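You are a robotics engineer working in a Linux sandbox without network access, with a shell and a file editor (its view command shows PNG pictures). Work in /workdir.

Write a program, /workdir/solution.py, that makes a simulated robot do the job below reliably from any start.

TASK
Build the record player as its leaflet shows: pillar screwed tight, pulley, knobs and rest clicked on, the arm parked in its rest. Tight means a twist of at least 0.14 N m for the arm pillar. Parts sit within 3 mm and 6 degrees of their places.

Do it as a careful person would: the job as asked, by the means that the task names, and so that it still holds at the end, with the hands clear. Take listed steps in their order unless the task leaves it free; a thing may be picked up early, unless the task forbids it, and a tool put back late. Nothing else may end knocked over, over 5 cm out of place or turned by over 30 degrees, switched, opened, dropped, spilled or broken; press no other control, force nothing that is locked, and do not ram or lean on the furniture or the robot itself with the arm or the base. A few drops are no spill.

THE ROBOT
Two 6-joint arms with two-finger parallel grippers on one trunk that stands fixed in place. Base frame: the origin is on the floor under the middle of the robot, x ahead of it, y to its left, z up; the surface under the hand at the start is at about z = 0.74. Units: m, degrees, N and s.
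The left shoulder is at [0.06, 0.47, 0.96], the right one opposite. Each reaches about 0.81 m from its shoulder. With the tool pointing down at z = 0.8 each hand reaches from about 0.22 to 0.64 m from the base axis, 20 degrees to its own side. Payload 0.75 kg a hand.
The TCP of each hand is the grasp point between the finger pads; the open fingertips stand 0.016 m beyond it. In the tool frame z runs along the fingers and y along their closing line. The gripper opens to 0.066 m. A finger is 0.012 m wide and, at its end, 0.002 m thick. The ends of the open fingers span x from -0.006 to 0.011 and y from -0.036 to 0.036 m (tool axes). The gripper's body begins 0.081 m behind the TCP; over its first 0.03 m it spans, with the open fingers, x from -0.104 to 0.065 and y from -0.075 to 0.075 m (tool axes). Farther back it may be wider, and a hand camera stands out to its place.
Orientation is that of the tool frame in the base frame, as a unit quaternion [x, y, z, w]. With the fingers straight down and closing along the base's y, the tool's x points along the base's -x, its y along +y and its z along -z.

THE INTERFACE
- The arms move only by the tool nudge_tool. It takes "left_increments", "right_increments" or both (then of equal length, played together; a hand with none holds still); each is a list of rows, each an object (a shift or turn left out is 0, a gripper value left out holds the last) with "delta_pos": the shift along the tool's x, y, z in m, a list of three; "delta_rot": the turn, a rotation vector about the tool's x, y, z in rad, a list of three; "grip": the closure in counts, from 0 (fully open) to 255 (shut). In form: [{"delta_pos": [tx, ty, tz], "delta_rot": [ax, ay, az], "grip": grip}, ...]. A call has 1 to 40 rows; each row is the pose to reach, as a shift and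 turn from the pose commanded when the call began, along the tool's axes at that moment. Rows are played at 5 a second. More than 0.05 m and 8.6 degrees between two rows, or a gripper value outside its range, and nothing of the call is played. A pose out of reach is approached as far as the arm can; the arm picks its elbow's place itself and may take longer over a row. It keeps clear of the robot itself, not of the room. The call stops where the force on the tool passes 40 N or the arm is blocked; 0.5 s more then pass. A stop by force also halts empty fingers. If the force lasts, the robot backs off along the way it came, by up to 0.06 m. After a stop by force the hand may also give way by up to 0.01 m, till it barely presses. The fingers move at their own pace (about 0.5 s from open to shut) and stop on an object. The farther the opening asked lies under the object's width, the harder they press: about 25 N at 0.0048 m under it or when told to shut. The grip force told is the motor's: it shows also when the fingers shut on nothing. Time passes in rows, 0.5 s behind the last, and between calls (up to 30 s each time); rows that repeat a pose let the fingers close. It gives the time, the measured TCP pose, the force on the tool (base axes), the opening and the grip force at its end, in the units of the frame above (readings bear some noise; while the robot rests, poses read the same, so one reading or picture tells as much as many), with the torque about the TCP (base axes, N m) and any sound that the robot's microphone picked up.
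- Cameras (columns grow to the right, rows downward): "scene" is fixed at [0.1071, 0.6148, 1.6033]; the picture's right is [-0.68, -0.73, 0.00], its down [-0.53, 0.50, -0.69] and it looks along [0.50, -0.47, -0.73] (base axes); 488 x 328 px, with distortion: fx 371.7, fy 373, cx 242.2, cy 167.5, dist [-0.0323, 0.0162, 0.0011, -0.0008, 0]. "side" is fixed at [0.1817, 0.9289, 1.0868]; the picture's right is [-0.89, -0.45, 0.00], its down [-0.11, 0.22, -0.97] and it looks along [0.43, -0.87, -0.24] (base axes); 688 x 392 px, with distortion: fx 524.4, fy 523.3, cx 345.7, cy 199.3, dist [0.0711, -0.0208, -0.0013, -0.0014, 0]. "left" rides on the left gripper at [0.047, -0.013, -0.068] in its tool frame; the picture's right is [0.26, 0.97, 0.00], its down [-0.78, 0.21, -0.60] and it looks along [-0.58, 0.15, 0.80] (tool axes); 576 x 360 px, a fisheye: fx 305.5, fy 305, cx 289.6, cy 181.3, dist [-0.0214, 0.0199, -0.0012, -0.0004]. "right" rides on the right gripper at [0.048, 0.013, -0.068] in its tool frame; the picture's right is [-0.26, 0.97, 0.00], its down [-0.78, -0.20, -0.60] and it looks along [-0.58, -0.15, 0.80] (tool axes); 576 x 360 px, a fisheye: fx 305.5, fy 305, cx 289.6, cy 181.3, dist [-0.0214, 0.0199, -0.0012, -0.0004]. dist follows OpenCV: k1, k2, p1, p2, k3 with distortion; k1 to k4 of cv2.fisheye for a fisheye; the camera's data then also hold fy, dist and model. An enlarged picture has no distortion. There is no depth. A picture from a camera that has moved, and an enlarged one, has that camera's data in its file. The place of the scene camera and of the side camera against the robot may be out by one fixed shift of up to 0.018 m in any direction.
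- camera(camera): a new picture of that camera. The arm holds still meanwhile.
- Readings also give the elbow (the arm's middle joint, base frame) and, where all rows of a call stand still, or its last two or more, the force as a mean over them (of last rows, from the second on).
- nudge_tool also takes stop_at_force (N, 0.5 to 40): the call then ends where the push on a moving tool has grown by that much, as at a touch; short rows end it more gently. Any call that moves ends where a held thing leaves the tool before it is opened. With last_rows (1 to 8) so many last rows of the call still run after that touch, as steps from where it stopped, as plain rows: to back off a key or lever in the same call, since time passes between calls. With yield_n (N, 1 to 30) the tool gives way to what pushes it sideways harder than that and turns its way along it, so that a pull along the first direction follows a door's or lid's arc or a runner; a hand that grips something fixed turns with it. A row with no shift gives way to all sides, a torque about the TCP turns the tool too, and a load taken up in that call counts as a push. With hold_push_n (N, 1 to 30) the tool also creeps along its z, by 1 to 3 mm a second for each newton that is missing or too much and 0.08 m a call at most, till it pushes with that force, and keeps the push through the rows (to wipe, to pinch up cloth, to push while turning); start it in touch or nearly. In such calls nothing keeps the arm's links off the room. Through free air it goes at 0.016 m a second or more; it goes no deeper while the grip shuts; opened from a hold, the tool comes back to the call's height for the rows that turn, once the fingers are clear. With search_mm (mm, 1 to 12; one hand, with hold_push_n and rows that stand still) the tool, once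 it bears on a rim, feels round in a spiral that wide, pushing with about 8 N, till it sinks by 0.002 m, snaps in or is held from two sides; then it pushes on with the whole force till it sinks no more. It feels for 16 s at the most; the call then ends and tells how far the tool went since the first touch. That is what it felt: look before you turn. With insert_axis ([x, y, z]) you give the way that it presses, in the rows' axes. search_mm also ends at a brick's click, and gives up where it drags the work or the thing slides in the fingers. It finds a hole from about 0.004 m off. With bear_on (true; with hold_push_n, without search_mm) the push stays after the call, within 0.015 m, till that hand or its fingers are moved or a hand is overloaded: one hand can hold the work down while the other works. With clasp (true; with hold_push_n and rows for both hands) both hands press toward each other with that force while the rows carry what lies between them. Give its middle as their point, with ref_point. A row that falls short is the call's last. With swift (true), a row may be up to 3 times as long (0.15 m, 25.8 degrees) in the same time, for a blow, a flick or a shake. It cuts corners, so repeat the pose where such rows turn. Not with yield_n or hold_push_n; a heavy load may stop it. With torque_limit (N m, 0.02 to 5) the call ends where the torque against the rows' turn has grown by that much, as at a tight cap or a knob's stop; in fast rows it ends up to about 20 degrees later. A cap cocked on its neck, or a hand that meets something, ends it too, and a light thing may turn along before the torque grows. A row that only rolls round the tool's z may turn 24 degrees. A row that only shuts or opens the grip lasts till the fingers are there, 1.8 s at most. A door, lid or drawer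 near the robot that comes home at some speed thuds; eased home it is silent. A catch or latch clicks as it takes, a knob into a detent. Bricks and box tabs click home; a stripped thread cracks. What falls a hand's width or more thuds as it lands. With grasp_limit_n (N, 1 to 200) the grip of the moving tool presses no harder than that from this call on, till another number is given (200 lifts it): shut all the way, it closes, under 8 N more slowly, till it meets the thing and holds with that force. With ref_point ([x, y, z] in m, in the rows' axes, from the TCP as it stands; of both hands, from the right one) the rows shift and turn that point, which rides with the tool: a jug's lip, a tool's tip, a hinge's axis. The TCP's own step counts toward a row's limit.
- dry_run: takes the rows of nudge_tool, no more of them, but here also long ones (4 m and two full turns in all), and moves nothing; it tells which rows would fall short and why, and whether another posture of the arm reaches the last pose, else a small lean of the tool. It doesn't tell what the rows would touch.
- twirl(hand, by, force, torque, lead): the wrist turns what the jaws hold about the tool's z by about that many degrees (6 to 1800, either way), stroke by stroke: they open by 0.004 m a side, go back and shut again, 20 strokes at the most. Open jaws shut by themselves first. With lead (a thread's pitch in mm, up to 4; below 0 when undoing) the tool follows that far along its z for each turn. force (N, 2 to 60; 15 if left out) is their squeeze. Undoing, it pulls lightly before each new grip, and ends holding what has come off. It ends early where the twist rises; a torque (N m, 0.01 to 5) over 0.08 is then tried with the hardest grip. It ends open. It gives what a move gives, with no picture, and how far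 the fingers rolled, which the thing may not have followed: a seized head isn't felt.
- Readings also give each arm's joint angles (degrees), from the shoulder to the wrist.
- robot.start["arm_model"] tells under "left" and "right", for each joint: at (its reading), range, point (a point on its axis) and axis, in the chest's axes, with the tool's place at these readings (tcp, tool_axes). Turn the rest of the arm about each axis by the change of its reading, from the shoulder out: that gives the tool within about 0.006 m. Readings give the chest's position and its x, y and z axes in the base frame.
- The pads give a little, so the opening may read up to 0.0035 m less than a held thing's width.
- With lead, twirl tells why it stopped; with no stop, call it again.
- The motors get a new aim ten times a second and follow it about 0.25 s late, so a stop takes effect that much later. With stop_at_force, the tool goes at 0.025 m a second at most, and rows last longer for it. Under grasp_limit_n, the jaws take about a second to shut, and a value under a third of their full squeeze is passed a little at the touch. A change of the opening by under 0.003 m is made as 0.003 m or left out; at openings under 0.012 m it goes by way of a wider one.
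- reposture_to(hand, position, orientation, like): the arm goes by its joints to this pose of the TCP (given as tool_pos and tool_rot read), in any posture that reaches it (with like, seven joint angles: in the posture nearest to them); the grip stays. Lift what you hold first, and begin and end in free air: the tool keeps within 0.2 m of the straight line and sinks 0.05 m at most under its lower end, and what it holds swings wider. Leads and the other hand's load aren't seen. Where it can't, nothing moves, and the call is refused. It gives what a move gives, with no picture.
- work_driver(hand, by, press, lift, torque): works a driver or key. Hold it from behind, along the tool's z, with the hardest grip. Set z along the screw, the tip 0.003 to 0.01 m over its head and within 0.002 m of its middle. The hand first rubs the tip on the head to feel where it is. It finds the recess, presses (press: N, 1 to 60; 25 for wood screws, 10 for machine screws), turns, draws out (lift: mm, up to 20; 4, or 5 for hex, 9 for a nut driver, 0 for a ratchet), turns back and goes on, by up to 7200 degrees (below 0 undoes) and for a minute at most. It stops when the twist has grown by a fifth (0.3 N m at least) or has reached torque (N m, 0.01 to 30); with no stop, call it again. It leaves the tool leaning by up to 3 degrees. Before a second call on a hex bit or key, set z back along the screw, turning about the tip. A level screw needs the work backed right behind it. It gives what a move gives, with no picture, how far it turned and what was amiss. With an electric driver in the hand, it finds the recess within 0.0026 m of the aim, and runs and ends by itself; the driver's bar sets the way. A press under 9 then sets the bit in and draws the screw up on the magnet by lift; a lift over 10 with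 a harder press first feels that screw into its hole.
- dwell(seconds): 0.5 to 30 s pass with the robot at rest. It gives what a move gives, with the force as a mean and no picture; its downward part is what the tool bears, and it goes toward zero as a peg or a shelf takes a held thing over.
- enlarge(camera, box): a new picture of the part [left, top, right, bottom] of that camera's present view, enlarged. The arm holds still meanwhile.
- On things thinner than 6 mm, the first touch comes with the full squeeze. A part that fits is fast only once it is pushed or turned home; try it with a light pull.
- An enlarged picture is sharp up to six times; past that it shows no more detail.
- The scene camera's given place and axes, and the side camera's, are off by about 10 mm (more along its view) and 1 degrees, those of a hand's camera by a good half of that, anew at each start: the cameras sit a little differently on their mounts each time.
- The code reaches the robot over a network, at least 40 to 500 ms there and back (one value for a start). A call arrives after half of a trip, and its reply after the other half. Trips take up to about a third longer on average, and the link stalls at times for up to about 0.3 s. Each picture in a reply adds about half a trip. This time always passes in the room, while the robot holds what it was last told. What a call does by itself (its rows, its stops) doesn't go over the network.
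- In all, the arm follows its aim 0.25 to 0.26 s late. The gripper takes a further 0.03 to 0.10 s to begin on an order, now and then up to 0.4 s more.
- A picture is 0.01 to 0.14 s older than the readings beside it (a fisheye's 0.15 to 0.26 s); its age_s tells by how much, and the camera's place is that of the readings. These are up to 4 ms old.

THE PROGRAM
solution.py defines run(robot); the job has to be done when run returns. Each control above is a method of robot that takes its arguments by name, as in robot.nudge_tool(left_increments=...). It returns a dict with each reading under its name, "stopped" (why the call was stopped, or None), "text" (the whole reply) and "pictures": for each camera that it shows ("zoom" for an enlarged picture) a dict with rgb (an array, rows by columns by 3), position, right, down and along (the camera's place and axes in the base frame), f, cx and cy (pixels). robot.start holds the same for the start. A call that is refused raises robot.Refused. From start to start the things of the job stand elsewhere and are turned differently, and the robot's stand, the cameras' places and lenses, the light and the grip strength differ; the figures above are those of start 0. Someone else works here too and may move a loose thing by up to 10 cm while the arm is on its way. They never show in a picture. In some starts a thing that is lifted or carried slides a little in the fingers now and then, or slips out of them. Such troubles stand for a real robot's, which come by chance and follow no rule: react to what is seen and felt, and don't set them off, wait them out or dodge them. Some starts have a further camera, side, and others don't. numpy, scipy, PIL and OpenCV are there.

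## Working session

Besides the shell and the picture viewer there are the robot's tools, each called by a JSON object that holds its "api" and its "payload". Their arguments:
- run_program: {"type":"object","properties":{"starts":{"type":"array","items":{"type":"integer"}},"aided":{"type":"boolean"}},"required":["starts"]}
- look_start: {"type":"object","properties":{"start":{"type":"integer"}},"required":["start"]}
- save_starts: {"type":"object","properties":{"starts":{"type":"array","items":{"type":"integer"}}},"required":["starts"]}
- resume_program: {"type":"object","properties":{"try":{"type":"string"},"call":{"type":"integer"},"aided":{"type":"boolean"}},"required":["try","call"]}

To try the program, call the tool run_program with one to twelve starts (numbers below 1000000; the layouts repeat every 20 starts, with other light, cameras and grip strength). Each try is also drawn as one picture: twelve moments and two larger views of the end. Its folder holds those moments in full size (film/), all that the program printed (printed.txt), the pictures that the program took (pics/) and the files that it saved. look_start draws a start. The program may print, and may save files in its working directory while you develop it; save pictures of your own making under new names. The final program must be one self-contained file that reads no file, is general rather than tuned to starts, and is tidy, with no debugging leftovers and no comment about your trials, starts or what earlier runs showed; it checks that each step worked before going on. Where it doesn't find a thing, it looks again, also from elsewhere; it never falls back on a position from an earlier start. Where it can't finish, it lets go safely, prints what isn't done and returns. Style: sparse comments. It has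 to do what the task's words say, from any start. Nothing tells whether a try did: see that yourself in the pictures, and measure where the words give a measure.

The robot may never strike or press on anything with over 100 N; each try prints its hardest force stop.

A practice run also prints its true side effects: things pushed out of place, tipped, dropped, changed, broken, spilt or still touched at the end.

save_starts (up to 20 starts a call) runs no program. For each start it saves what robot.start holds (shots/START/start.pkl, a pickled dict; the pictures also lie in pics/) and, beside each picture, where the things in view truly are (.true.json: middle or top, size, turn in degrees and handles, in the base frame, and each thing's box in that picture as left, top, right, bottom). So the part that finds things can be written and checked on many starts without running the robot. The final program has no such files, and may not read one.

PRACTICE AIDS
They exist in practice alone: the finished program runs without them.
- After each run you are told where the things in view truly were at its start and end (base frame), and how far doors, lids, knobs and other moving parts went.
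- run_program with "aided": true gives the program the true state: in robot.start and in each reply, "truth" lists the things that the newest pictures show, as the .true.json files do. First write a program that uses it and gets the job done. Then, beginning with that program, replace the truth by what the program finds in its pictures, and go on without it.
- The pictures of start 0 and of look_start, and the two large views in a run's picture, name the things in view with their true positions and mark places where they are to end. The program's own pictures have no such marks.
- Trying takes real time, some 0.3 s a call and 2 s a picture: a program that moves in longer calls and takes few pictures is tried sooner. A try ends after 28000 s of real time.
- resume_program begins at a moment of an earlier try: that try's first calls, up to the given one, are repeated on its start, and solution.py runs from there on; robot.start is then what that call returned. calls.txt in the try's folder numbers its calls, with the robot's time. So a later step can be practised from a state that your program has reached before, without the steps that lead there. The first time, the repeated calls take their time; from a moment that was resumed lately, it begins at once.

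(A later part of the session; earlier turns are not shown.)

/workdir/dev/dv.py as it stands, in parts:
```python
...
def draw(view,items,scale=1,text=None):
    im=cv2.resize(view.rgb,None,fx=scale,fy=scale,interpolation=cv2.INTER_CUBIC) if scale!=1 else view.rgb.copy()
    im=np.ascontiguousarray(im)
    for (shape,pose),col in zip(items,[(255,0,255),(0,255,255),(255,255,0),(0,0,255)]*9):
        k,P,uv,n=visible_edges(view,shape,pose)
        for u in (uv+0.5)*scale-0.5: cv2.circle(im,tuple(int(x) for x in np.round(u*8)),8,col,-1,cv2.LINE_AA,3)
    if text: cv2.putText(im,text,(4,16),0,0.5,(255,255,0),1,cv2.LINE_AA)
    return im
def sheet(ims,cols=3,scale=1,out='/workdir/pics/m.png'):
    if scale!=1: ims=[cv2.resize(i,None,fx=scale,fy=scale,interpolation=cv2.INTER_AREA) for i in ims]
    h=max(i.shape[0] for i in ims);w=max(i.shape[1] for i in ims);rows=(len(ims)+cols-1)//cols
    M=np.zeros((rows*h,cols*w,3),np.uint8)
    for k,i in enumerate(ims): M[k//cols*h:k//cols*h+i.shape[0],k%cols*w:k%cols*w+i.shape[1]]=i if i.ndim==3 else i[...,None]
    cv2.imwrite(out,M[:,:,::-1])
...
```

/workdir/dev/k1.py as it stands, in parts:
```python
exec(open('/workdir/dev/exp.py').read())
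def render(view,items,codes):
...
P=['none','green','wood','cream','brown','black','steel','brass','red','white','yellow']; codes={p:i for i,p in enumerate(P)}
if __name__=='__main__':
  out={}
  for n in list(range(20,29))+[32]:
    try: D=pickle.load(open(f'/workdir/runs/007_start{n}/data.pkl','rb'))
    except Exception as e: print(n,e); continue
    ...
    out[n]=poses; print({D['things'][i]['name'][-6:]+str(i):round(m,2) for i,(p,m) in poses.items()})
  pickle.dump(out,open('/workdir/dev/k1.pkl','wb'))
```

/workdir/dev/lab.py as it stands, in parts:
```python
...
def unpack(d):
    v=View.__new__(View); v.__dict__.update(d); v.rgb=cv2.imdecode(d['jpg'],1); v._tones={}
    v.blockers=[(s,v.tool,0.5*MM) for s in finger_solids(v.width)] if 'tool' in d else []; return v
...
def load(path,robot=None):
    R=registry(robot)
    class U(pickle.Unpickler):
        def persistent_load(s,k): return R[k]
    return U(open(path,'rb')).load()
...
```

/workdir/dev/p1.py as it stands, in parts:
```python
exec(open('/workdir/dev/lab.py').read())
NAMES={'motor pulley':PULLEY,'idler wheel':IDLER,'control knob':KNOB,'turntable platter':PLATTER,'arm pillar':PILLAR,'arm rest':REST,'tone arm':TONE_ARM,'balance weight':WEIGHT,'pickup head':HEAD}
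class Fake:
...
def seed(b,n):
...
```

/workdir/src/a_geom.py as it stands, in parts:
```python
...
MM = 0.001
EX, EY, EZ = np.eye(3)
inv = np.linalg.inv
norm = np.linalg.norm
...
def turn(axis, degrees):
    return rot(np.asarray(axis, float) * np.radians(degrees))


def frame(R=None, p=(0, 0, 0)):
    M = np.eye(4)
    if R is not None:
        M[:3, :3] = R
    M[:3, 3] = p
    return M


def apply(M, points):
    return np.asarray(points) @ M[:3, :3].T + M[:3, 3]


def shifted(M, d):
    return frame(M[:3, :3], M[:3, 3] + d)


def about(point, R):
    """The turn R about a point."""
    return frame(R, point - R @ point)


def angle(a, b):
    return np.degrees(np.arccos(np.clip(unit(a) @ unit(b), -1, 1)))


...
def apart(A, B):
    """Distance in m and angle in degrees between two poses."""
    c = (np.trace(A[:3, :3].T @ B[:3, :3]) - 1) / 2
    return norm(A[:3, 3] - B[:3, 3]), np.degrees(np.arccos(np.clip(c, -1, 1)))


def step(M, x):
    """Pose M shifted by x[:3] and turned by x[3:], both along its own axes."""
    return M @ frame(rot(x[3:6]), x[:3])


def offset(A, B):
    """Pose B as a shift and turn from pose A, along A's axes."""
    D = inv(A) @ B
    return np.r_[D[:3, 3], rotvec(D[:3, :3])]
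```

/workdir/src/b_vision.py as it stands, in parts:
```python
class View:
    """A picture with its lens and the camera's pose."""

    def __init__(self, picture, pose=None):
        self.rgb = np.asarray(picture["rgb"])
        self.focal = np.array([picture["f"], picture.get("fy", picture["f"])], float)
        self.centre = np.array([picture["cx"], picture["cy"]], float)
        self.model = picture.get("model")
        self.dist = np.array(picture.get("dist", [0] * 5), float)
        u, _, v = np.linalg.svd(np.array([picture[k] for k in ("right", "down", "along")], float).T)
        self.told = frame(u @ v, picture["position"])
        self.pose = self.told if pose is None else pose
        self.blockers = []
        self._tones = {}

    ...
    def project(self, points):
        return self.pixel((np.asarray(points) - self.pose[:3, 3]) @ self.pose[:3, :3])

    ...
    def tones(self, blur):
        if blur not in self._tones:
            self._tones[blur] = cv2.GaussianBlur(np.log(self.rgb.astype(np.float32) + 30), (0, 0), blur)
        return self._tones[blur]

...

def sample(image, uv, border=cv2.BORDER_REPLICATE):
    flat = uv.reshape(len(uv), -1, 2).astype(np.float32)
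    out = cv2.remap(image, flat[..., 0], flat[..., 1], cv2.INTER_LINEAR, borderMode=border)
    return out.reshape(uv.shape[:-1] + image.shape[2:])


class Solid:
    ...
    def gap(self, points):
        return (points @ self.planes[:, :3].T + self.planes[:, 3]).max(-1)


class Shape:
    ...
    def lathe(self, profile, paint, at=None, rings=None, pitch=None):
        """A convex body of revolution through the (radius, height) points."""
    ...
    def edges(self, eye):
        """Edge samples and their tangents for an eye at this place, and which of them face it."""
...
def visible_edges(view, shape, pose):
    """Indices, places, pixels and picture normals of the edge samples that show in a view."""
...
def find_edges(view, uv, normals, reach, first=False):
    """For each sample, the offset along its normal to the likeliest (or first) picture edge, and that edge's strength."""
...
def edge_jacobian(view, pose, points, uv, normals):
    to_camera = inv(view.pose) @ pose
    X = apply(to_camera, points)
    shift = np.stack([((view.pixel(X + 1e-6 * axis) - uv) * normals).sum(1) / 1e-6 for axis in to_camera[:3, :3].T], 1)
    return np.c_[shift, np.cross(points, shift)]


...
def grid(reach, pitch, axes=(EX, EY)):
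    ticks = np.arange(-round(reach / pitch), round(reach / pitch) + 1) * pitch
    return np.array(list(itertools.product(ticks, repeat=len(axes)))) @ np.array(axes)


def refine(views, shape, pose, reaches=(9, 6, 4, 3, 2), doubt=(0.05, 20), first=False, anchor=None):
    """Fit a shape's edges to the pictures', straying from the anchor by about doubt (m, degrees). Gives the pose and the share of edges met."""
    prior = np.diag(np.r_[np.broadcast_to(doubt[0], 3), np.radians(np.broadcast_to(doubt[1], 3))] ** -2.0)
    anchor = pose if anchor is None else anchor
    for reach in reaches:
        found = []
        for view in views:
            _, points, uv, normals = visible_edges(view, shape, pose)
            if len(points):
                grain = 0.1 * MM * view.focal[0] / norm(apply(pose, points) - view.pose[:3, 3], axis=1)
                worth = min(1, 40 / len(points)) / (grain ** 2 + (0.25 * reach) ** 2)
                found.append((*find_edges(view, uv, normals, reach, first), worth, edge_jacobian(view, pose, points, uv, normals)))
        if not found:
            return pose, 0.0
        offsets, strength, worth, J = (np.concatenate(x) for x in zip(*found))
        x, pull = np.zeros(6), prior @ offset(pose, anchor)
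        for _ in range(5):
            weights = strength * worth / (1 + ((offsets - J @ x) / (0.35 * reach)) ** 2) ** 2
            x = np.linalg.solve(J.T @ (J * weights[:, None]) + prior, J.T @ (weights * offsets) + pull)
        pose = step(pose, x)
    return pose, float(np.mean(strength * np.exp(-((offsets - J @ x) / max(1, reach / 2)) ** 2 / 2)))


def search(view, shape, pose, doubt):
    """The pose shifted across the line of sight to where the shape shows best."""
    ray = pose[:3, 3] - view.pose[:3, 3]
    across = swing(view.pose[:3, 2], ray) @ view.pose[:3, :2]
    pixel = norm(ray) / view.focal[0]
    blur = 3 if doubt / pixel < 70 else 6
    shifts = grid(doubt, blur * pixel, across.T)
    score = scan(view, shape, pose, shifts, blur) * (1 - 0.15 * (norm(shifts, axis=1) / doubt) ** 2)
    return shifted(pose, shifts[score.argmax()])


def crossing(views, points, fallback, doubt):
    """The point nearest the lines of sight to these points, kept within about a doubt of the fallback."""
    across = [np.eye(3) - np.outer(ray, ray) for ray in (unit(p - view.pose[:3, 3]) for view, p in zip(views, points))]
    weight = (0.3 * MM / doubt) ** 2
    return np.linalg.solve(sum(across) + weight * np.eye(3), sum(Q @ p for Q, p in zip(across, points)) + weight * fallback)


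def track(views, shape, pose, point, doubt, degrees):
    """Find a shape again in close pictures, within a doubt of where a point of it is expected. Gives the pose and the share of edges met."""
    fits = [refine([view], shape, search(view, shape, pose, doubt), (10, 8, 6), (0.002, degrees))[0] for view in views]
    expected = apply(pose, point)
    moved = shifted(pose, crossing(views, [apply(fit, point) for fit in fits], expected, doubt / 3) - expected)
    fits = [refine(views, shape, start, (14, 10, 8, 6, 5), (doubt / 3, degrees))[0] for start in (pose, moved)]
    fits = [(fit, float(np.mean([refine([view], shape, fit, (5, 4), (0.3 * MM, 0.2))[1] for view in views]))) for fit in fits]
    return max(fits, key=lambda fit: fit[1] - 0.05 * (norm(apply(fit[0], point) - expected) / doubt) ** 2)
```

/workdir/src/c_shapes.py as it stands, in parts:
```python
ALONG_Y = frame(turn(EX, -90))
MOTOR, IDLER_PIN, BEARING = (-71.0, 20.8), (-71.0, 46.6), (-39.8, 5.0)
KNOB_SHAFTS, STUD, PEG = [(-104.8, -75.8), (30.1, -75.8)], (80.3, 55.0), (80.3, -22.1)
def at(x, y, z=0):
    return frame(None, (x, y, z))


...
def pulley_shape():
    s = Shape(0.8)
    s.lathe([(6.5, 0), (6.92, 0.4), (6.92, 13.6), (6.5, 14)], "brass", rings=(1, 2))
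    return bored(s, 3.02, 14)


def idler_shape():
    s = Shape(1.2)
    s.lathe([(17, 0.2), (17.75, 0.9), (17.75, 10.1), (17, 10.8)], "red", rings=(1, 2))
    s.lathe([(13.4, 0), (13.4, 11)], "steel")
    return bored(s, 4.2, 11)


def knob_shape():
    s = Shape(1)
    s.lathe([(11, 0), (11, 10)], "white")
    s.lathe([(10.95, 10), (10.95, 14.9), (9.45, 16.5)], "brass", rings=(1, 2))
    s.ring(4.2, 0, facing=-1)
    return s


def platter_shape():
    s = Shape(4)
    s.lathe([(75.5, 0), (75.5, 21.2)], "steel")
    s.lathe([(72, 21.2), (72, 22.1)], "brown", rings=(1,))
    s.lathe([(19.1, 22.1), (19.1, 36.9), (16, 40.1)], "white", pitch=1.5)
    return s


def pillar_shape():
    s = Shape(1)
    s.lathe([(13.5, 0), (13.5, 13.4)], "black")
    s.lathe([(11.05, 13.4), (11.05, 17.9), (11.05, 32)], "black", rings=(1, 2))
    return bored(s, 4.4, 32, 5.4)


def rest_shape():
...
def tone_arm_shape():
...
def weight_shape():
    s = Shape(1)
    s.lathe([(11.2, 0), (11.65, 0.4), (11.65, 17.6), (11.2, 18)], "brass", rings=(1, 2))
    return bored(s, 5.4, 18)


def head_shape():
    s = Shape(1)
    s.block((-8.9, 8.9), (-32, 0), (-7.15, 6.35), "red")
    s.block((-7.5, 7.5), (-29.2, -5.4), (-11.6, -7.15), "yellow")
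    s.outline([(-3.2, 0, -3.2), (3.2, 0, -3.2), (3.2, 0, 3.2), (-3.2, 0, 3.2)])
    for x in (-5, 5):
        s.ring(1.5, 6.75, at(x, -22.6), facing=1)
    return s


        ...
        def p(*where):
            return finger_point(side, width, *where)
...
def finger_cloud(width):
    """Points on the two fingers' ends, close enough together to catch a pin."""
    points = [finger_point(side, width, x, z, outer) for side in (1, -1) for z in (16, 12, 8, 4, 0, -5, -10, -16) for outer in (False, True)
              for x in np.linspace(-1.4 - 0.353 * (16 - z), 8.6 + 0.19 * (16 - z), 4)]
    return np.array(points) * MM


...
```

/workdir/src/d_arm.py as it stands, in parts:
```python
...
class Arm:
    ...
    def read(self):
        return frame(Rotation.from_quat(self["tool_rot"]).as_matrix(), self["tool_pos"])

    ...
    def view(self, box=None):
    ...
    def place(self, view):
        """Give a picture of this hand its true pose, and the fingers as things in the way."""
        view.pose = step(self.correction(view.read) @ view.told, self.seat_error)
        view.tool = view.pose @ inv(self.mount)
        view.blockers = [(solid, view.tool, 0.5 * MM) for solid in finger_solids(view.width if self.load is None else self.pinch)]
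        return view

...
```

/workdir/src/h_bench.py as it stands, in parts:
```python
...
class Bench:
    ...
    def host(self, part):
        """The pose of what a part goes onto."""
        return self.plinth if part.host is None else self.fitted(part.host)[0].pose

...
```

```bash
cd /workdir; sed -i 's/"steel"/"pale"/g; s/"white"/"pale"/g; s/"yellow"/"brass"/g' src/c_shapes.py
cat > src/bb_colour.py <<'E'
E
rm src/bb_colour.py; git init -q . 2>/dev/null; printf 'runs\nshots\npics\n*.pkl\n__pycache__\n' > .gitignore; git add -A >/dev/null 2>&1; git -c user.name=a -c user.email=a@b commit -qm base 2>&1 | tail -1
python - <<'E'
def sub(f,a,b):
    s=open(f).read(); assert a in s,(f,a); open(f,'w').write(s.replace(a,b,1))
sub('src/c_shapes.py','''    s.lathe([(13.4, 0), (13.4, 11)], "pale")
''','''    s.lathe([(13.4, 0), (13.4, 0.2)], "pale", rings=(0,))
    s.lathe([(13.4, 10.8), (13.4, 11)], "pale", rings=(1,))
''')
s=open('src/b_vision.py').read()
a=s.index('def track(')
s=s[:a]+'''def settle(views, shape, pose, doubt, degrees):
    """Fit a shape that is within 2 or 3 mm of its place. Gives the pose and the share of edges met."""
    pixel = np.mean([norm(pose[:3, 3] - view.pose[:3, 3]) / view.focal[0] for view in views])
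    reaches = np.clip(np.array((2.6, 2.2, 1.8, 1.4, 1.1, 0.9)) * MM / pixel, (5, 4.5, 4, 3, 3, 2.5), 14)
    pose = refine(views, shape, pose, reaches, (doubt, degrees))[0]
    return pose, float(np.mean([refine([view], shape, pose, reaches[-1] * np.array((1, 0.8)), (0.3 * MM, 0.2))[1] for view in views]))


def track(views, shape, pose, point, doubt, degrees):
    """Find a shape again in close pictures, within a doubt of where a point of it is expected."""
    expected = apply(pose, point)
    seen = [apply(settle([view], shape, search(view, shape, pose, doubt), 0.002, degrees)[0], point) for view in views]
    fits = [settle(views, shape, start, doubt / 3, degrees) for start in (pose, shifted(pose, crossing(views, seen, expected, doubt / 3) - expected))]
    return max(fits, key=lambda fit: fit[1] - 0.05 * (norm(apply(fit[0], point) - expected) / doubt) ** 2)
'''
s=s.replace('''        self.blockers = []
''','''        self.blockers, self.green = [], None
''')
s=s.replace('''

def sample(image''','''
    def hues(self):
        """For each pixel: the logs of red over green, of blue over green, and of green."""
        r, g, b = cv2.split(np.log(cv2.GaussianBlur(self.rgb.astype(np.float32), (0, 0), 1) + 4))
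        return np.dstack([r - g, b - g, g])

    def paints(self):
        """For each paint, how much each pixel shows it; "open" is 1 where nothing known is in the way."""
        if ("paints", len(self.blockers)) not in self._tones:
            hues = self.hues() - self.green.astype(np.float32)
            odds = {name: np.exp(-((hues[..., 0] - a) ** 2 + (hues[..., 1] - b) ** 2) / (2 * s * s)) / s for name, (a, b, s) in HUES.items()}
            free = np.ones(hues.shape[:2], np.float32)
            for solid, pose, _ in self.blockers:
                corners = apply(inv(self.pose) @ pose, solid.corners)
                if solid.paint != "brown" and solid.paint != "cream" and corners[:, 2].max() > 0.01:
                    outline = cv2.convexHull(self.pixel(np.vstack([corners, (corners + corners[::-1]) / 2])).clip(-9999, 9999).astype(np.int32))
                    cv2.fillConvexPoly(free, outline, 0)
                    cv2.polylines(free, [outline], True, 0, 3 if solid.paint else 13)
            total = sum(odds.values()) + 1e-3
            maps = {name: odd / total * free for name, odd in odds.items()}
            dark = np.clip(-(hues[..., 2] + 0.15) / 0.4, 0, 1)
            self._tones["paints", len(self.blockers)] = dict(maps, black=maps["grey"] * dark, pale=maps["grey"] * (1 - dark), open=free)
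        return self._tones["paints", len(self.blockers)]


def sample(image''',1)
s='''# Colours as seen from the board's green: log red/green, log blue/green, and their scatter.
HUES = {"green": (0, 0, 0.07), "wood": (0.42, -0.12, 0.07), "cream": (0.33, -0.01, 0.04), "grey": (0.26, 0.14, 0.07),
        "brown": (0.47, 0.08, 0.05), "red": (1.15, 0, 0.22), "brass": (0.45, -0.85, 0.22)}


'''+s
s+='''

def on_level(eye, points, level):
    """Where the lines of sight through these points meet a level."""
    return eye + (points - eye) * (level - eye[2]) / (points[..., 2:] - eye[2])


def chart(view, paints, centre, half, cell):
    """The paints of a picture, laid on a level square round a point."""
    x, y = np.meshgrid(*[np.arange(-half, half + 1) * cell] * 2)
    uv = view.project(centre + np.dstack([x, y, 0 * x]))
    return {paint: sample(view.paints()[paint], uv, cv2.BORDER_CONSTANT) for paint in paints}


def match(view, shape, poses, centre, reach):
    """Slide each pose of a shape levelly to where its paints lie best on the picture's. Gives the overlaps and the shifts."""
    eye, corners = view.pose[:3, 3], shape.corners
    extent = np.abs(on_level(eye, corners @ np.swapaxes(poses[:, :3, :3], 1, 2) + poses[:, None, :3, 3], centre[2]) - centre).max()
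    cell = np.sqrt(extent * 0.04 * MM)
    half, slide = int(extent / cell) + 5, int(reach / cell)
    own = list({solid.paint for solid in shape.solids})
    maps = chart(view, {"open", "grey", "red", "brass", *own}, centre, half + slide, cell)
    busy = np.dstack([maps["open"], np.minimum(sum(maps[paint] for paint in maps if paint != "open"), 1)])
    mine = np.dstack([maps[paint] for paint in own])
    scores, shifts = [], []
    for pose in poses:
        label = np.zeros((2 * half + 1,) * 2, np.uint8)
        for points, paint in sorted(((apply(pose, s.corners), s.paint) for s in shape.solids), key=lambda s: -norm(s[0].mean(0) - eye)):
            cells = (on_level(eye, points, centre[2]) - centre)[:, :2] / cell + half
            cv2.fillConvexPoly(label, cv2.convexHull(np.round(cells * 16).astype(np.int32)), own.index(paint) + 1, cv2.LINE_8, 4)
        inside = (label > 0).astype(np.float32)
        ring = cv2.dilate(inside, np.ones((9, 9))) - inside
        common = cv2.matchTemplate(mine, np.dstack([label == k + 1 for k in range(len(own))]).astype(np.float32), cv2.TM_CCORR)
        overlap = 1.15 * common / (cv2.matchTemplate(busy, np.dstack([inside, ring]), cv2.TM_CCORR) + 0.15 * inside.sum())
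        row, column = np.unravel_index(overlap.argmax(), overlap.shape)
        scores.append(overlap[row, column])
        shifts.append((cell * (column - slide), cell * (row - slide), 0))
    return np.array(scores), np.array(shifts)
'''
open('src/b_vision.py','w').write(s)
E
cat > src/g_parts.py <<'E'
def pinches(point, closing, width, bite=4, tip=TIP, cost=0.0, pitch=7.5):
    """Grasps (tool pose in the part's frame, width, cost) on a point, from all round a closing line; in mm."""
    grasps = []
    for side, degrees in itertools.product((1, -1), np.arange(0, 360, pitch)):
        z = turn(closing, degrees) @ (EY if abs(closing[2]) > 1e-6 else -EZ)
        R = np.c_[np.cross(side * closing, z), side * closing, z]
        grasps.append((frame(R, (np.array(point) + bite * z) * MM - R @ tip), width * MM, cost))
    return grasps


def spins(count):
    return np.array([frame(turn(EZ, 360 * i / count)) for i in range(count)])


LEAD = 2.4 * MM
UPRIGHT, ON_SIDE, ON_FLANK, UPSIDE_DOWN, LEANING = np.eye(3), turn(EX, 90), turn(EY, 90), turn(EX, 180), turn(EX, 25)


class Part:
    """A kind of part: its shape, the ways it lies and is held, and how it goes onto its host."""

    def __init__(self, name, shape, paint, grasps, folds, lays, seats, depth, way=-EZ, host=None, clicks=False):
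        self.name, self.shape, self.paint, self.spins, self.host, self.clicks = name, shape, paint, spins(folds), host, clicks
        self.seats = [frame(seat[:3, :3], seat[:3, 3] * MM) for seat in seats]
        self.depth, self.way, self.round = depth * MM, way, folds > 2
        self.cloud = np.vstack([shape.corners, shape.edges(EX)[0][::9]])
        self.middle = (self.cloud.min(0) + self.cloud.max(0)) / 2
        self.radius = norm(self.cloud - self.middle, axis=1).max()
        self.lays = [self.lying(R) for R in lays if R is not LEANING]
        self.attitudes = np.array([spun @ self.lying(R) for R in lays
                                   for spun in spins(1 if self.round and abs(R[2, 2]) > 0.99 else 60 if self.radius > 0.05 else 24)])
        self.grasps, self.widths, self.costs = (np.array(x) for x in zip(*[g for g in grasps if self.allows(*g[:2])]))

    def lying(self, R):
        return frame(R, -R @ self.middle * (1, 1, 0) - (self.cloud @ R[2]).min() * EZ)

    def allows(self, grasp, width):
        """Whether the hand keeps clear of the part but for the two pads."""
        fingers = apply(grasp, (finger_cloud(width)[:, None] + grid(2 * MM, 2 * MM, (EX, EZ))[1::2]).reshape(-1, 3))
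        return min(solid.gap(fingers).min() for solid in self.shape.solids) > -0.3 * MM and apply(inv(grasp), self.cloud)[:, 2].min() > -0.06

    def turned(self, A, B):
        """The angle between two poses of the part, its symmetry aside."""
        return angle(A[:3, 2], B[:3, 2]) if self.round else min(apart(A, B @ spun)[1] for spun in self.spins)


def rest_grasps():
    return [g for closing in (EX, EY) for z, bite, cost in ((26, 4, 0), (26, 1, 0.3), (13, 2.5, 0.5)) for g in pinches((0, 0, z), closing, 13.5, bite, cost=cost)]


def tone_arm_grasps():
    hub = [g for h in (0, -20, 20) for g in pinches((0, 0, 10), turn(EZ, h) @ EX, 22, cost=abs(h) / 60)]
    return hub + [g for h in range(0, 180, 15) for g in pinches((0, -25, 9.2), turn(EY, h) @ EX, 8, 3, cost=0.8, pitch=10)]


def head_grasps():
    return pinches((0, -16, 0), EX, 17.8) + pinches((0, -16, 0), EY, 32, cost=0.3) + pinches((0, -16, -2), EZ, 18, cost=0.6)


PULLEY = Part("pulley", pulley_shape(), "brass", pinches((0, 0, 8), EX, 13.8), 24, (UPRIGHT, ON_SIDE, LEANING), [at(*MOTOR, 2.8)], 9.5, clicks=True)
IDLER = Part("idler wheel", idler_shape(), "red", pinches((0, 0, 6.5), EX, 35.5, 3), 24, (UPRIGHT, ON_SIDE, LEANING), [at(*IDLER_PIN, 4)], 12.3)
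KNOB = Part("knob", knob_shape(), "brass", pinches((0, 0, 9), EX, 22), 24, (UPRIGHT, ON_SIDE, UPSIDE_DOWN, LEANING),
            [at(*shaft, 0.9) for shaft in KNOB_SHAFTS], 9.7, clicks=True)
PLATTER = Part("platter", platter_shape(), "brown", pinches((0, 0, 30), EX, 38.2), 24, (UPRIGHT,), [at(*BEARING, 3)], 13.3)
PILLAR = Part("pillar", pillar_shape(), "black", pinches((0, 0, 25), EX, 22.1, 6, TIP * EZ) + pinches((0, 0, 26), EX, 22.1, 3, cost=0.4), 24,
              (UPRIGHT, turn(EX, 98), UPSIDE_DOWN, LEANING), [at(*STUD, 0)], 10.2)
REST = Part("arm rest", rest_shape(), "black", rest_grasps(), 2, (UPRIGHT, ON_SIDE, ON_FLANK, UPSIDE_DOWN), [at(*PEG, 0)], 8, clicks=True)
TONE_ARM = Part("tone arm", tone_arm_shape(), "pale", tone_arm_grasps(), 1, (turn(EX, 4) @ ON_FLANK, turn(EX, 4) @ ON_FLANK.T, turn(EX, 9), turn(EX, 3) @ turn(EY, 180)),
                [at(*STUD, 32)], 12.2)
WEIGHT = Part("balance weight", weight_shape(), "brass", pinches((0, 0, 9), EX, 23.3), 24, (UPRIGHT, ON_SIDE), [shifted(ALONG_Y, (0, 11, 9.2))], 28.6, -EY, TONE_ARM)
HEAD = Part("pickup head", head_shape(), "red", head_grasps(), 1, (UPRIGHT, ON_SIDE, ON_SIDE.T, ON_FLANK, ON_FLANK.T, UPSIDE_DOWN),
            [at(0, -106.4, 9.2)], 13, EY, TONE_ARM)
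PARTS = [PULLEY, IDLER, KNOB, PLATTER, PILLAR, REST, TONE_ARM, WEIGHT, HEAD]
STEPS = [(part, seat) for part in PARTS for seat in part.seats]


def identify(views, part, place, reach, tries=6):
    """The pose of a part that lies somewhere within reach of a place on the ground, and how well it fits (0 to 1)."""
    poses = frame(None, place) @ part.attitudes
    middles = poses[:, :3, :3] @ part.middle + poses[:, :3, 3]
    scores, shifts = (np.array(x) for x in zip(*[match(view, part.shape, poses, place + EZ * np.median(middles[:, 2] - place[2]), reach) for view in views]))
    taken, fits = [], [(poses[0], 0.0)]
    for k in np.argsort(-scores.sum(0)):
        if len(taken) == tries or scores[:, k].mean() < max(0.25, 0.75 * scores.mean(0).max()):
            break
        if all(part.turned(poses[k], other) > 22 for other in taken):
            taken.append(poses[k])
            seen = middles[k] + shifts[:, k]
            pose = shifted(poses[k], crossing(views, seen, seen.mean(0), 0.003) - middles[k])
            for _ in range(2):
                pose, met = settle(views, part.shape, pose, 0.003, 8)
            fits.append((pose, (met + overlap(views, part, pose)) / 2))
    return max(fits, key=lambda fit: fit[1])


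def overlap(views, part, pose):
    return float(np.mean([match(view, part.shape, pose[None], apply(pose, part.middle), MM)[0][0] for view in views]))
E
cat > dev/k2.py <<'E'
exec(open('/workdir/dev/exp.py').read())
def green_of(views):
    X=[]
    for v in views:
        pts=(0.56,0,0.75)+grid(1,0.05)*(0.12,0.35,0); uv=v.project(pts); ok=v.inside(uv)
        if ok.any(): X.append(sample(v.hues(),uv[ok][None])[0])
    X=np.vstack(X); return np.median(X[X[:,0]<=np.percentile(X[:,0],25)],0)
def data(n):
    D=pickle.load(open(f'/workdir/runs/007_start{n}/data.pkl','rb')); log=[(t,s,unpack(v)) for t,s,v in D['log']]
    for s in('left','right'):
        g=green_of([v for t,k,v in log if k==s and t in('cal','survey')])
        for t,k,v in log:
            if k==s: v.green=g
    return D,log
if __name__=='__main__':
  K=pickle.load(open('/workdir/dev/k1.pkl','rb')); ims=[]
  for n in map(int,sys.argv[1:]):
    D,log=data(n); out=[]
    for i,t in enumerate(D['things']):
        V=[v for tag,s,v in log if tag=='near%d'%i]; p=NAMES[t['name']]
        if len(V)<2: continue
        t0=time.process_time(); place=np.r_[np.array(t['centre'][:2])+np.random.uniform(-.006,.006,2),0.745]
        pose,q=identify(V,p,place,0.02); dt=time.process_time()-t0
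        ref,met=K[n][i]; d=norm(apply(pose,p.middle)-apply(ref,p.middle)); a=p.turned(pose,ref)
        if p in(PULLEY,IDLER,WEIGHT): a=min(a,180-a)
        rivals=max([identify(V,o,place,0.02)[1] for o in PARTS if o is not p and o.paint==p.paint],default=0)
        out.append(f'{p.name[-6:]} {q:.2f}/{overlap(V,p,pose):.2f}/r{rivals:.2f} {dt:.0f}s'+(f' DIFF {d*1000:.1f} {a:.0f}' if d>0.001 or a>4 else ''))
        if d>0.001 or a>4 or q<0.68: ims+=[draw(v,[(p.shape,pose)],1,f'{n} {q:.2f}') for v in V]
    print(n,' | '.join(out).replace('0.','.'),flush=True)
  if ims: sheet(ims,6,0.36)
E
time python dev/k2.py 21 22 23 24 25 26 27 28
```

```text
bash: line 132: git: command not found
21  wheel .91/.89/r.31 1s | latter .63/.87/r.00 0s DIFF 3.8 1 | ne arm .79/.79/r.00 2s | weight .90/.92/r.57 0s | p head .82/.89/r.45 1s | pulley .86/.91/r.40 0s | pillar .76/.80/r.57 1s | m rest .73/.68/r.42 1s | knob .85/.86/r.55 1s | knob .86/.86/r.55 1s
22  wheel .89/.91/r.32 1s | latter .89/.91/r.00 0s | ne arm .73/.71/r.00 2s | weight .89/.92/r.55 0s | p head .88/.90/r.47 1s | pulley .89/.91/r.36 0s | pillar .68/.70/r.48 1s | m rest .81/.82/r.42 1s | knob .89/.85/r.56 1s | knob .76/.66/r.50 0s
23  wheel .87/.87/r.34 1s | latter .73/.86/r.00 0s | ne arm .72/.73/r.00 2s | weight .78/.88/r.59 0s DIFF 2.0 1 | p head .87/.91/r.46 1s | pulley .89/.89/r.39 0s | pillar .69/.79/r.56 1s DIFF 1.3 1 | m rest .74/.79/r.41 1s DIFF 4.7 4 | knob .78/.81/r.58 1s | knob .79/.85/r.60 1s
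24  wheel .90/.91/r.32 1s | latter .86/.92/r.00 0s | ne arm .70/.74/r.00 2s DIFF 7.4 22 | weight .90/.91/r.57 0s | p head .84/.89/r.47 1s | pulley .90/.90/r.38 0s | pillar .79/.80/r.53 1s | m rest .81/.79/r.37 1s | knob .83/.78/r.49 0s | knob .88/.87/r.53 1s
25  wheel .85/.90/r.37 1s | latter .85/.91/r.00 0s | ne arm .70/.67/r.00 2s | weight .89/.91/r.58 1s | p head .82/.89/r.42 1s | pulley .91/.91/r.42 0s | pillar .77/.79/r.59 1s | m rest .83/.85/r.47 1s | knob .87/.87/r.56 1s | knob .87/.87/r.58 1s
26  wheel .89/.91/r.30 1s | latter .90/.93/r.00 0s | ne arm .65/.60/r.00 2s | weight .90/.94/r.60 0s | p head .82/.88/r.54 1s | pulley .91/.93/r.38 0s | pillar .73/.76/r.57 1s | m rest .79/.82/r.43 1s | knob .91/.88/r.56 1s | knob .80/.71/r.61 0s
27  wheel .81/.79/r.31 1s | latter .89/.93/r.00 0s | ne arm .55/.54/r.00 2s DIFF 9.3 91 | weight .89/.94/r.58 1s | p head .88/.90/r.51 1s | pillar .79/.79/r.58 1s | m rest .86/.85/r.52 1s | knob .89/.88/r.55 1s | knob .69/.77/r.55 1s DIFF 2.4 36
28  wheel .90/.90/r.37 1s | latter .87/.91/r.00 0s | ne arm .66/.72/r.00 2s DIFF 1.1 89 | weight .87/.94/r.57 1s | p head .82/.86/r.42 1s | pulley .91/.94/r.41 1s | pillar .78/.78/r.57 1s | m rest .82/.86/r.45 1s | knob .87/.79/r.59 1s | knob .86/.79/r.59 1s
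real	2m9.021s
user	2m6.380s
sys	0m1.091s
```

View /workdir/pics/m.png

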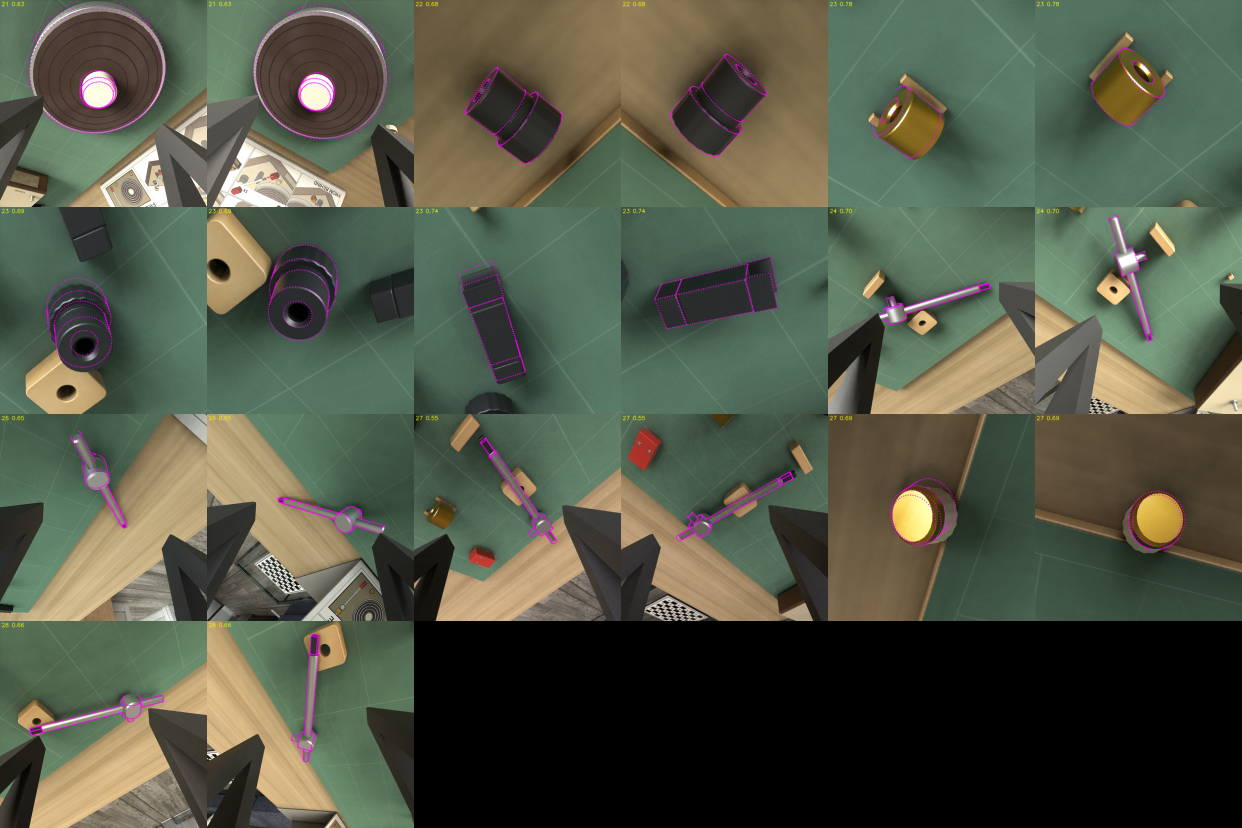

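```bash
cd /workdir; mkdir -p bak; cp -r src bak/src_a; cat > dev/ed.py <<'E'
def sub(f,a,b):
    f='/workdir/src/'+f; s=open(f).read(); assert a in s,(f,a); open(f,'w').write(s.replace(a,b,1))
def cut(f,a,b,new):
    f='/workdir/src/'+f; s=open(f).read(); i=s.index(a); j=s.index(b,i+1) if b else len(s); open(f,'w').write(s[:i]+new+s[j:])
E
python - <<'E'
exec(open('dev/ed.py').read())
cut('g_parts.py','def identify(',None,'''TONE_ARM.twins = [about(9.2 * MM * EZ, turn(EY, a)) for a in range(30, 360, 30)]
REST.twins = [about(REST.middle, turn(EZ, a) @ R) for a in (0, 90) for R in (UPRIGHT, UPSIDE_DOWN)][1:]


def likeness(views, part, pose, doubt=0.003, degrees=8):
    """The pose fitted from a near guess, and how well its edges and paints then agree with the pictures (0 to 1)."""
    pose, met = settle(views, part.shape, pose, doubt, degrees)
    return pose, (met + np.mean([match(view, part.shape, pose[None], apply(pose, part.middle), 0)[0][0] for view in views])) / 2


def polish(views, part, pose, score):
    """Try poses near a fit, and look-alike ones, for a better one."""
    tilt = min(18, 0.3 / part.radius)
    jolts = [frame(None, 2.5 * MM * d) for d in AXES] + [about(part.middle, turn(d, tilt)) for d in AXES if not (part.round and d[2])]
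    for _ in range(4):
        best = max((likeness(views, part, pose @ jolt) for jolt in jolts + part.twins), key=lambda fit: fit[1])
        if best[1] < score + 0.004:
            break
        pose, score = best
    return pose, score


def identify(views, part, place, reach, tries=6):
    """The pose of a part that lies somewhere within reach of a place on the ground, and its likeness."""
    poses = frame(None, place) @ part.attitudes
    middles = poses[:, :3, :3] @ part.middle + poses[:, :3, 3]
    centre = np.r_[place[:2], np.median(middles[:, 2])]
    scores, shifts = (np.array(x) for x in zip(*[match(view, part.shape, poses, centre, reach) for view in views]))
    taken, fits = [], [(poses[0], 0.0)]
    for k in np.argsort(-scores.sum(0)):
        if len(taken) == tries or scores[:, k].mean() < max(0.25, 0.75 * scores.mean(0).max()):
            break
        if all(part.turned(poses[k], other) > 22 for other in taken):
            taken.append(poses[k])
            seen = middles[k] + shifts[:, k]
            pose = shifted(poses[k], crossing(views, seen, seen.mean(0), 0.003) - middles[k])
            fits.append(likeness(views, part, settle(views, part.shape, pose, 0.003, 8)[0]))
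    return max(fits, key=lambda fit: fit[1])
''')
sub('g_parts.py','''self.depth, self.way, self.round = depth * MM, way, folds > 2''','''self.depth, self.way, self.round, self.twins = depth * MM, way, folds > 2, []''')
sub('g_parts.py','''for seat in part.seats]


TONE_ARM.twins''','''for seat in part.seats]
TONE_ARM.twins''')
sub('a_geom.py','inv = np.linalg.inv','AXES = np.vstack([np.eye(3), -np.eye(3)])\ninv = np.linalg.inv')
sub('b_vision.py','''            self._tones[blur] = cv2.GaussianBlur(np.log(self.rgb.astype(np.float32) + 30), (0, 0), blur)
''','''            r, g, b = cv2.split(np.log(cv2.GaussianBlur(self.rgb.astype(np.float32), (0, 0), 0.6) + OFFS))
            self._tones[blur] = cv2.GaussianBlur(np.dstack([LUM * (r + g + b), CHR * (r - g), CHR * (b - g)]), (0, 0), np.sqrt(blur ** 2 - 0.36))
''')
sub('b_vision.py','class View:','OFFS,LUM,CHR=30,0.577,0.8\nclass View:')
E
cat > dev/k3.py <<'E'
exec(open('/workdir/dev/k2.py').read().split("if __name__")[0])
OFFS,LUM,CHR=map(float,sys.argv[1].split(',')); ims=[]; res={}
for n in map(int,sys.argv[2:]):
    D,log=data(n); out=[]; np.random.seed(n)
    for i,t in enumerate(D['things']):
        V=[v for tag,s,v in log if tag=='near%d'%i]; p=NAMES[t['name']]
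        if len(V)<2: continue
        t0=time.process_time(); place=np.r_[np.array(t['centre'][:2])+np.random.uniform(-.006,.006,2),0.745]
        M0,q0=identify(V,p,place,0.02); pose,q=polish(V,p,M0,q0); dt=time.process_time()-t0; res[n,i]=pose
        d=norm(apply(pose,p.middle)-apply(M0,p.middle)); tilt=angle(pose[:3,2],EZ)
        out.append(f'{p.name[-4:]} {q:.2f}'+(f'({q0:.2f} {d*1000:.1f} {p.turned(pose,M0):.0f})' if q>q0+0.02 else '')+(f' T{tilt:.0f}/{t["tilt"]:.0f}' if min(abs(tilt-t['tilt']),abs(180-tilt-t['tilt']))>2.5 else ''))
        if p is TONE_ARM or q<0.7: ims+=[draw(v,[(p.shape,pose)],1,f'{n} {q:.2f}') for v in V]
    print(n,'|'.join(out).replace('0.','.'),flush=True)
pickle.dump(res,open(f'/tmp/k3_{sys.argv[1]}.pkl','wb'))
sheet(ims,6,0.36,f'/workdir/pics/m_{sys.argv[1]}.png')
E
(OMP_NUM_THREADS=1 python dev/k3.py 30,0.577,0.8 21 22 23 24 25 26 27 28 > /tmp/o1 & OMP_NUM_THREADS=1 python dev/k3.py 15,0.42,1.5 21 22 23 24 25 26 27 28 > /tmp/o2; wait); cat /tmp/o1; echo; cat /tmp/o2
```

```text
21 heel .91|tter .84(.65 2.7 2)| arm .80|ight .90|head .82|lley .85|llar .79(.77 1.0 0)|rest .73|knob .86|knob .88
22 heel .89|tter .89| arm .73|ight .89(.87 .1 3)|head .88|lley .89|llar .69|rest .81|knob .89|knob .76
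23 heel .88|tter .75| arm .72|ight .77|head .88|lley .89|llar .68|rest .75|knob .79|knob .82
24 heel .90|tter .86| arm .77(.73 1.5 2)|ight .90|head .84|lley .90|llar .80|rest .81|knob .83|knob .88
25 heel .85|tter .84| arm .70|ight .88|head .84|lley .90|llar .78|rest .83|knob .87|knob .87
26 heel .89|tter .91| arm .67|ight .90|head .82|lley .91|llar .73|rest .79|knob .91|knob .80
27 heel .81|tter .89| arm .67(.63 11.8 180)|ight .89|head .88|llar .79|rest .86|knob .89|knob .82(.69 1.6 22)
28 heel .90|tter .87| arm .74|ight .88|head .82|lley .91|llar .79|rest .83|knob .87|knob .86

21 heel .91|tter .85(.65 2.7 2)| arm .81|ight .91|head .83 T3/0|lley .86|llar .77|rest .74|knob .86(.84 1.0 1)|knob .88
22 heel .88|tter .89| arm .73|ight .91(.89 .0 2)|head .90|lley .91|llar .69|rest .81|knob .88|knob .78
23 heel .88|tter .74| arm .72|ight .79|head .89|lley .89|llar .69|rest .76|knob .80|knob .81
24 heel .90|tter .86| arm .77(.75 2.4 1)|ight .92|head .85|lley .91|llar .79|rest .81|knob .84|knob .88
25 heel .85|tter .84| arm .71|ight .90|head .84|lley .91|llar .77|rest .83|knob .87|knob .86
26 heel .89|tter .90| arm .67|ight .93|head .83|lley .92|llar .73|rest .80|knob .90|knob .81
27 heel .80|tter .89| arm .69(.65 11.8 180)|ight .91|head .90|llar .79|rest .87|knob .89|knob .71 T20/37
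28 heel .90|tter .87| arm .75|ight .90|head .82|lley .93|llar .79|rest .83|knob .86|knob .86
```

```bash
cd /workdir; cat > /tmp/a.py <<'E'
exec(open('/workdir/dev/k2.py').read().split("if __name__")[0])
R=pickle.load(open('/tmp/k3_15,0.42,1.5.pkl','rb')); ims=[]
for n,i in((26,2),(27,2),(25,2),(23,7)):
    D,log=data(n); p=NAMES[D['things'][i]['name']]
    for v in [v for tag,s,v in log if tag=='near%d'%i]:
        uv=v.project(apply(R[n,i],p.middle*(1,0.2,1))).astype(int); h=100 if p is TONE_ARM else 200; a,b=np.clip(uv,h,576-h)
        P=v.paints(); cm=(np.dstack([P['pale']+P['wood']*.4,P['pale']+P['green']*.3+P['cream']*.6,P['pale']+P['black']])*255).clip(0,255).astype(np.uint8)
        ims.append(cv2.resize(draw(v,[(p.shape,R[n,i])],2)[2*(b-h):2*(b+h),2*(a-h):2*(a+h)],(310,310),interpolation=cv2.INTER_AREA))
        ims.append(cv2.resize(cm[b-h:b+h,a-h:a+h],(310,310)))
sheet(ims,4,1)
E
python /tmp/a.py
```

```text
(no output)
```

View /workdir/pics/m.png

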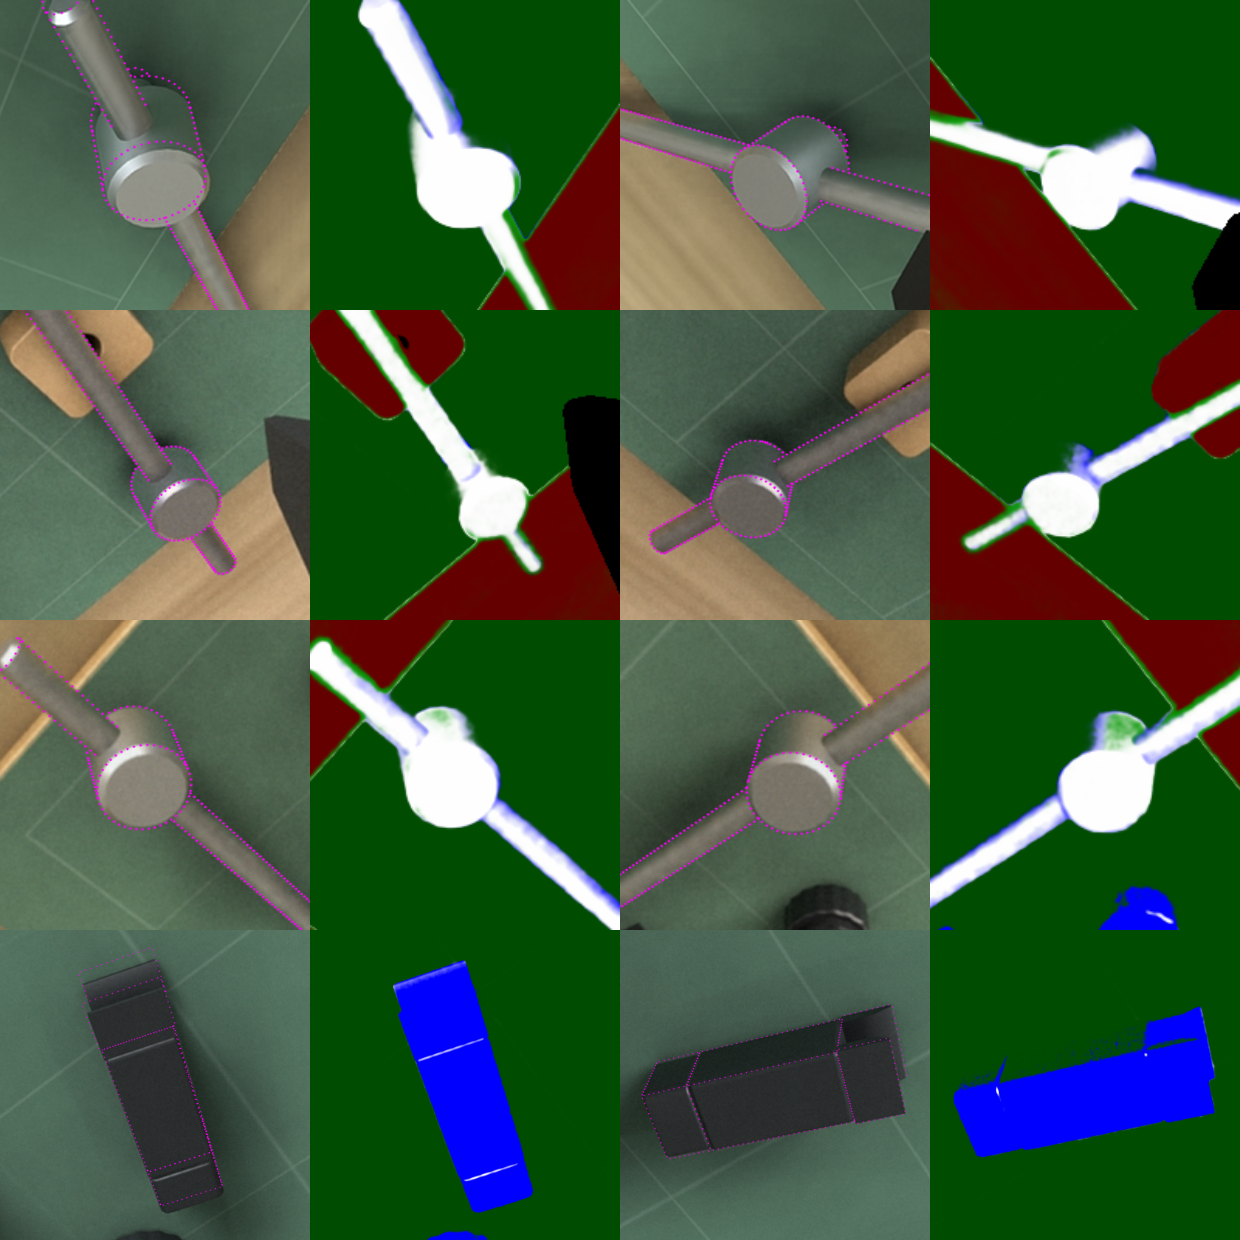

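```bash
cd /workdir; python - <<'E'
exec(open('dev/ed.py').read())
sub('b_vision.py','OFFS,LUM,CHR=30,0.577,0.8\n','')
sub('b_vision.py','+ OFFS))','+ 20))')
sub('b_vision.py','np.dstack([LUM * (r + g + b), CHR * (r - g), CHR * (b - g)])','np.dstack([0.5 * (r + g + b), 1.3 * (r - g), 1.3 * (b - g)])')
cut('b_vision.py','def refine(','def search(','''def refine(views, shape, pose, reaches=(9, 6, 4, 3, 2), doubt=(0.05, 20), first=False, anchor=None):
    """Fit a shape's edges to the pictures', straying from the anchor by about doubt (m, degrees). Gives the pose and the share of edges met.
    Each of several pictures may slip a little, as the arm's readings are not exact."""
    anchor, slips = pose if anchor is None else anchor, np.zeros((len(views), 2))
    scales = np.array([view.focal[0] / norm(pose[:3, 3] - view.pose[:3, 3]) for view in views])
    prior = np.r_[np.broadcast_to(doubt[0], 3), np.radians(np.broadcast_to(doubt[1], 3)), np.repeat(scales, 2) * (0.6 * MM if len(views) > 1 else 1e-6)] ** -2.0
    for reach in reaches:
        found = []
        for k, view in enumerate(views):
            _, points, uv, normals = visible_edges(view, shape, pose)
            if len(points):
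                grain = 0.1 * MM * view.focal[0] / norm(apply(pose, points) - view.pose[:3, 3], axis=1)
                worth = min(1, 40 / len(points)) / (grain ** 2 + (0.25 * reach) ** 2)
                J = np.c_[edge_jacobian(view, pose, points, uv, normals), np.kron(np.eye(len(views))[k], normals)]
                found.append((*find_edges(view, uv + slips[k], normals, reach, first), worth, J))
        if not found:
            return pose, 0.0
        offsets, strength, worth, J = (np.concatenate(x) for x in zip(*found))
        x, pull = np.zeros(len(prior)), prior * np.r_[offset(pose, anchor), -slips.ravel()]
        for _ in range(5):
            weights = strength * worth / (1 + ((offsets - J @ x) / (0.35 * reach)) ** 2) ** 2
            x = np.linalg.solve(J.T @ (J * weights[:, None]) + np.diag(prior), J.T @ (weights * offsets) + pull)
        pose, slips = step(pose, x), slips + x[6:].reshape(-1, 2)
    return pose, float(np.mean(strength * np.exp(-((offsets - J @ x) / max(1, reach / 2)) ** 2 / 2)))


''')
cut('b_vision.py','    reaches = np.clip(np.array((2.6','def track(','''    return refine(views, shape, pose, np.clip(np.array((2.6, 2.2, 1.8, 1.4, 1.1, 0.9, 0.7)) * MM / pixel, (5, 4.5, 4, 3, 3, 2.5, 2), 14), (doubt, degrees))


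''')
sub('g_parts.py','apply(pose, part.middle), 0)[0][0]','apply(pose, part.middle), 2 * MM)[0][0]')
E
sed -i 's/^OFFS,LUM,CHR=map(float,sys.argv\[1\].split(.,.)); //' dev/k3.py
(OMP_NUM_THREADS=1 python dev/k3.py a 20 21 22 23 24 > /tmp/o1 & OMP_NUM_THREADS=1 python dev/k3.py b 25 26 27 28 > /tmp/o2; wait); cat /tmp/o1 /tmp/o2
```

```text
20 heel .91 T3/0|tter .86 T3/0| arm .72(.67 1.6 180)|ight .83(.79 4.4 1)|head .79 T3/0|lley .92|llar .78 T3/0|rest .83 T75/71|knob .92|knob .90
21 heel .91|tter .87(.65 2.6 2)| arm .82|ight .91|head .90|lley .93|llar .83|rest .75|knob .91|knob .90
22 heel .91|tter .89| arm .76|ight .91|head .90|lley .91|llar .75|rest .83|knob .90|knob .77
23 heel .91|tter .84| arm .75(.73 .8 0)|ight .91|head .90|lley .91|llar .80|rest .83|knob .88|knob .90
24 heel .91|tter .86| arm .81(.76 1.2 5)|ight .92|head .89|lley .91|llar .82|rest .85|knob .84|knob .88
25 heel .90|tter .85| arm .72|ight .91|head .91|lley .92|llar .82|rest .86|knob .89|knob .88
26 heel .91|tter .90| arm .71|ight .92|head .90|lley .92|llar .81|rest .80|knob .91|knob .81
27 heel .85|tter .90| arm .70(.66 11.7 180)|ight .91|head .90|llar .82|rest .87|knob .91|knob .68 T24/37
28 heel .91|tter .87| arm .75|ight .91|head .87|lley .92|llar .82|rest .84|knob .86|knob .86
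```

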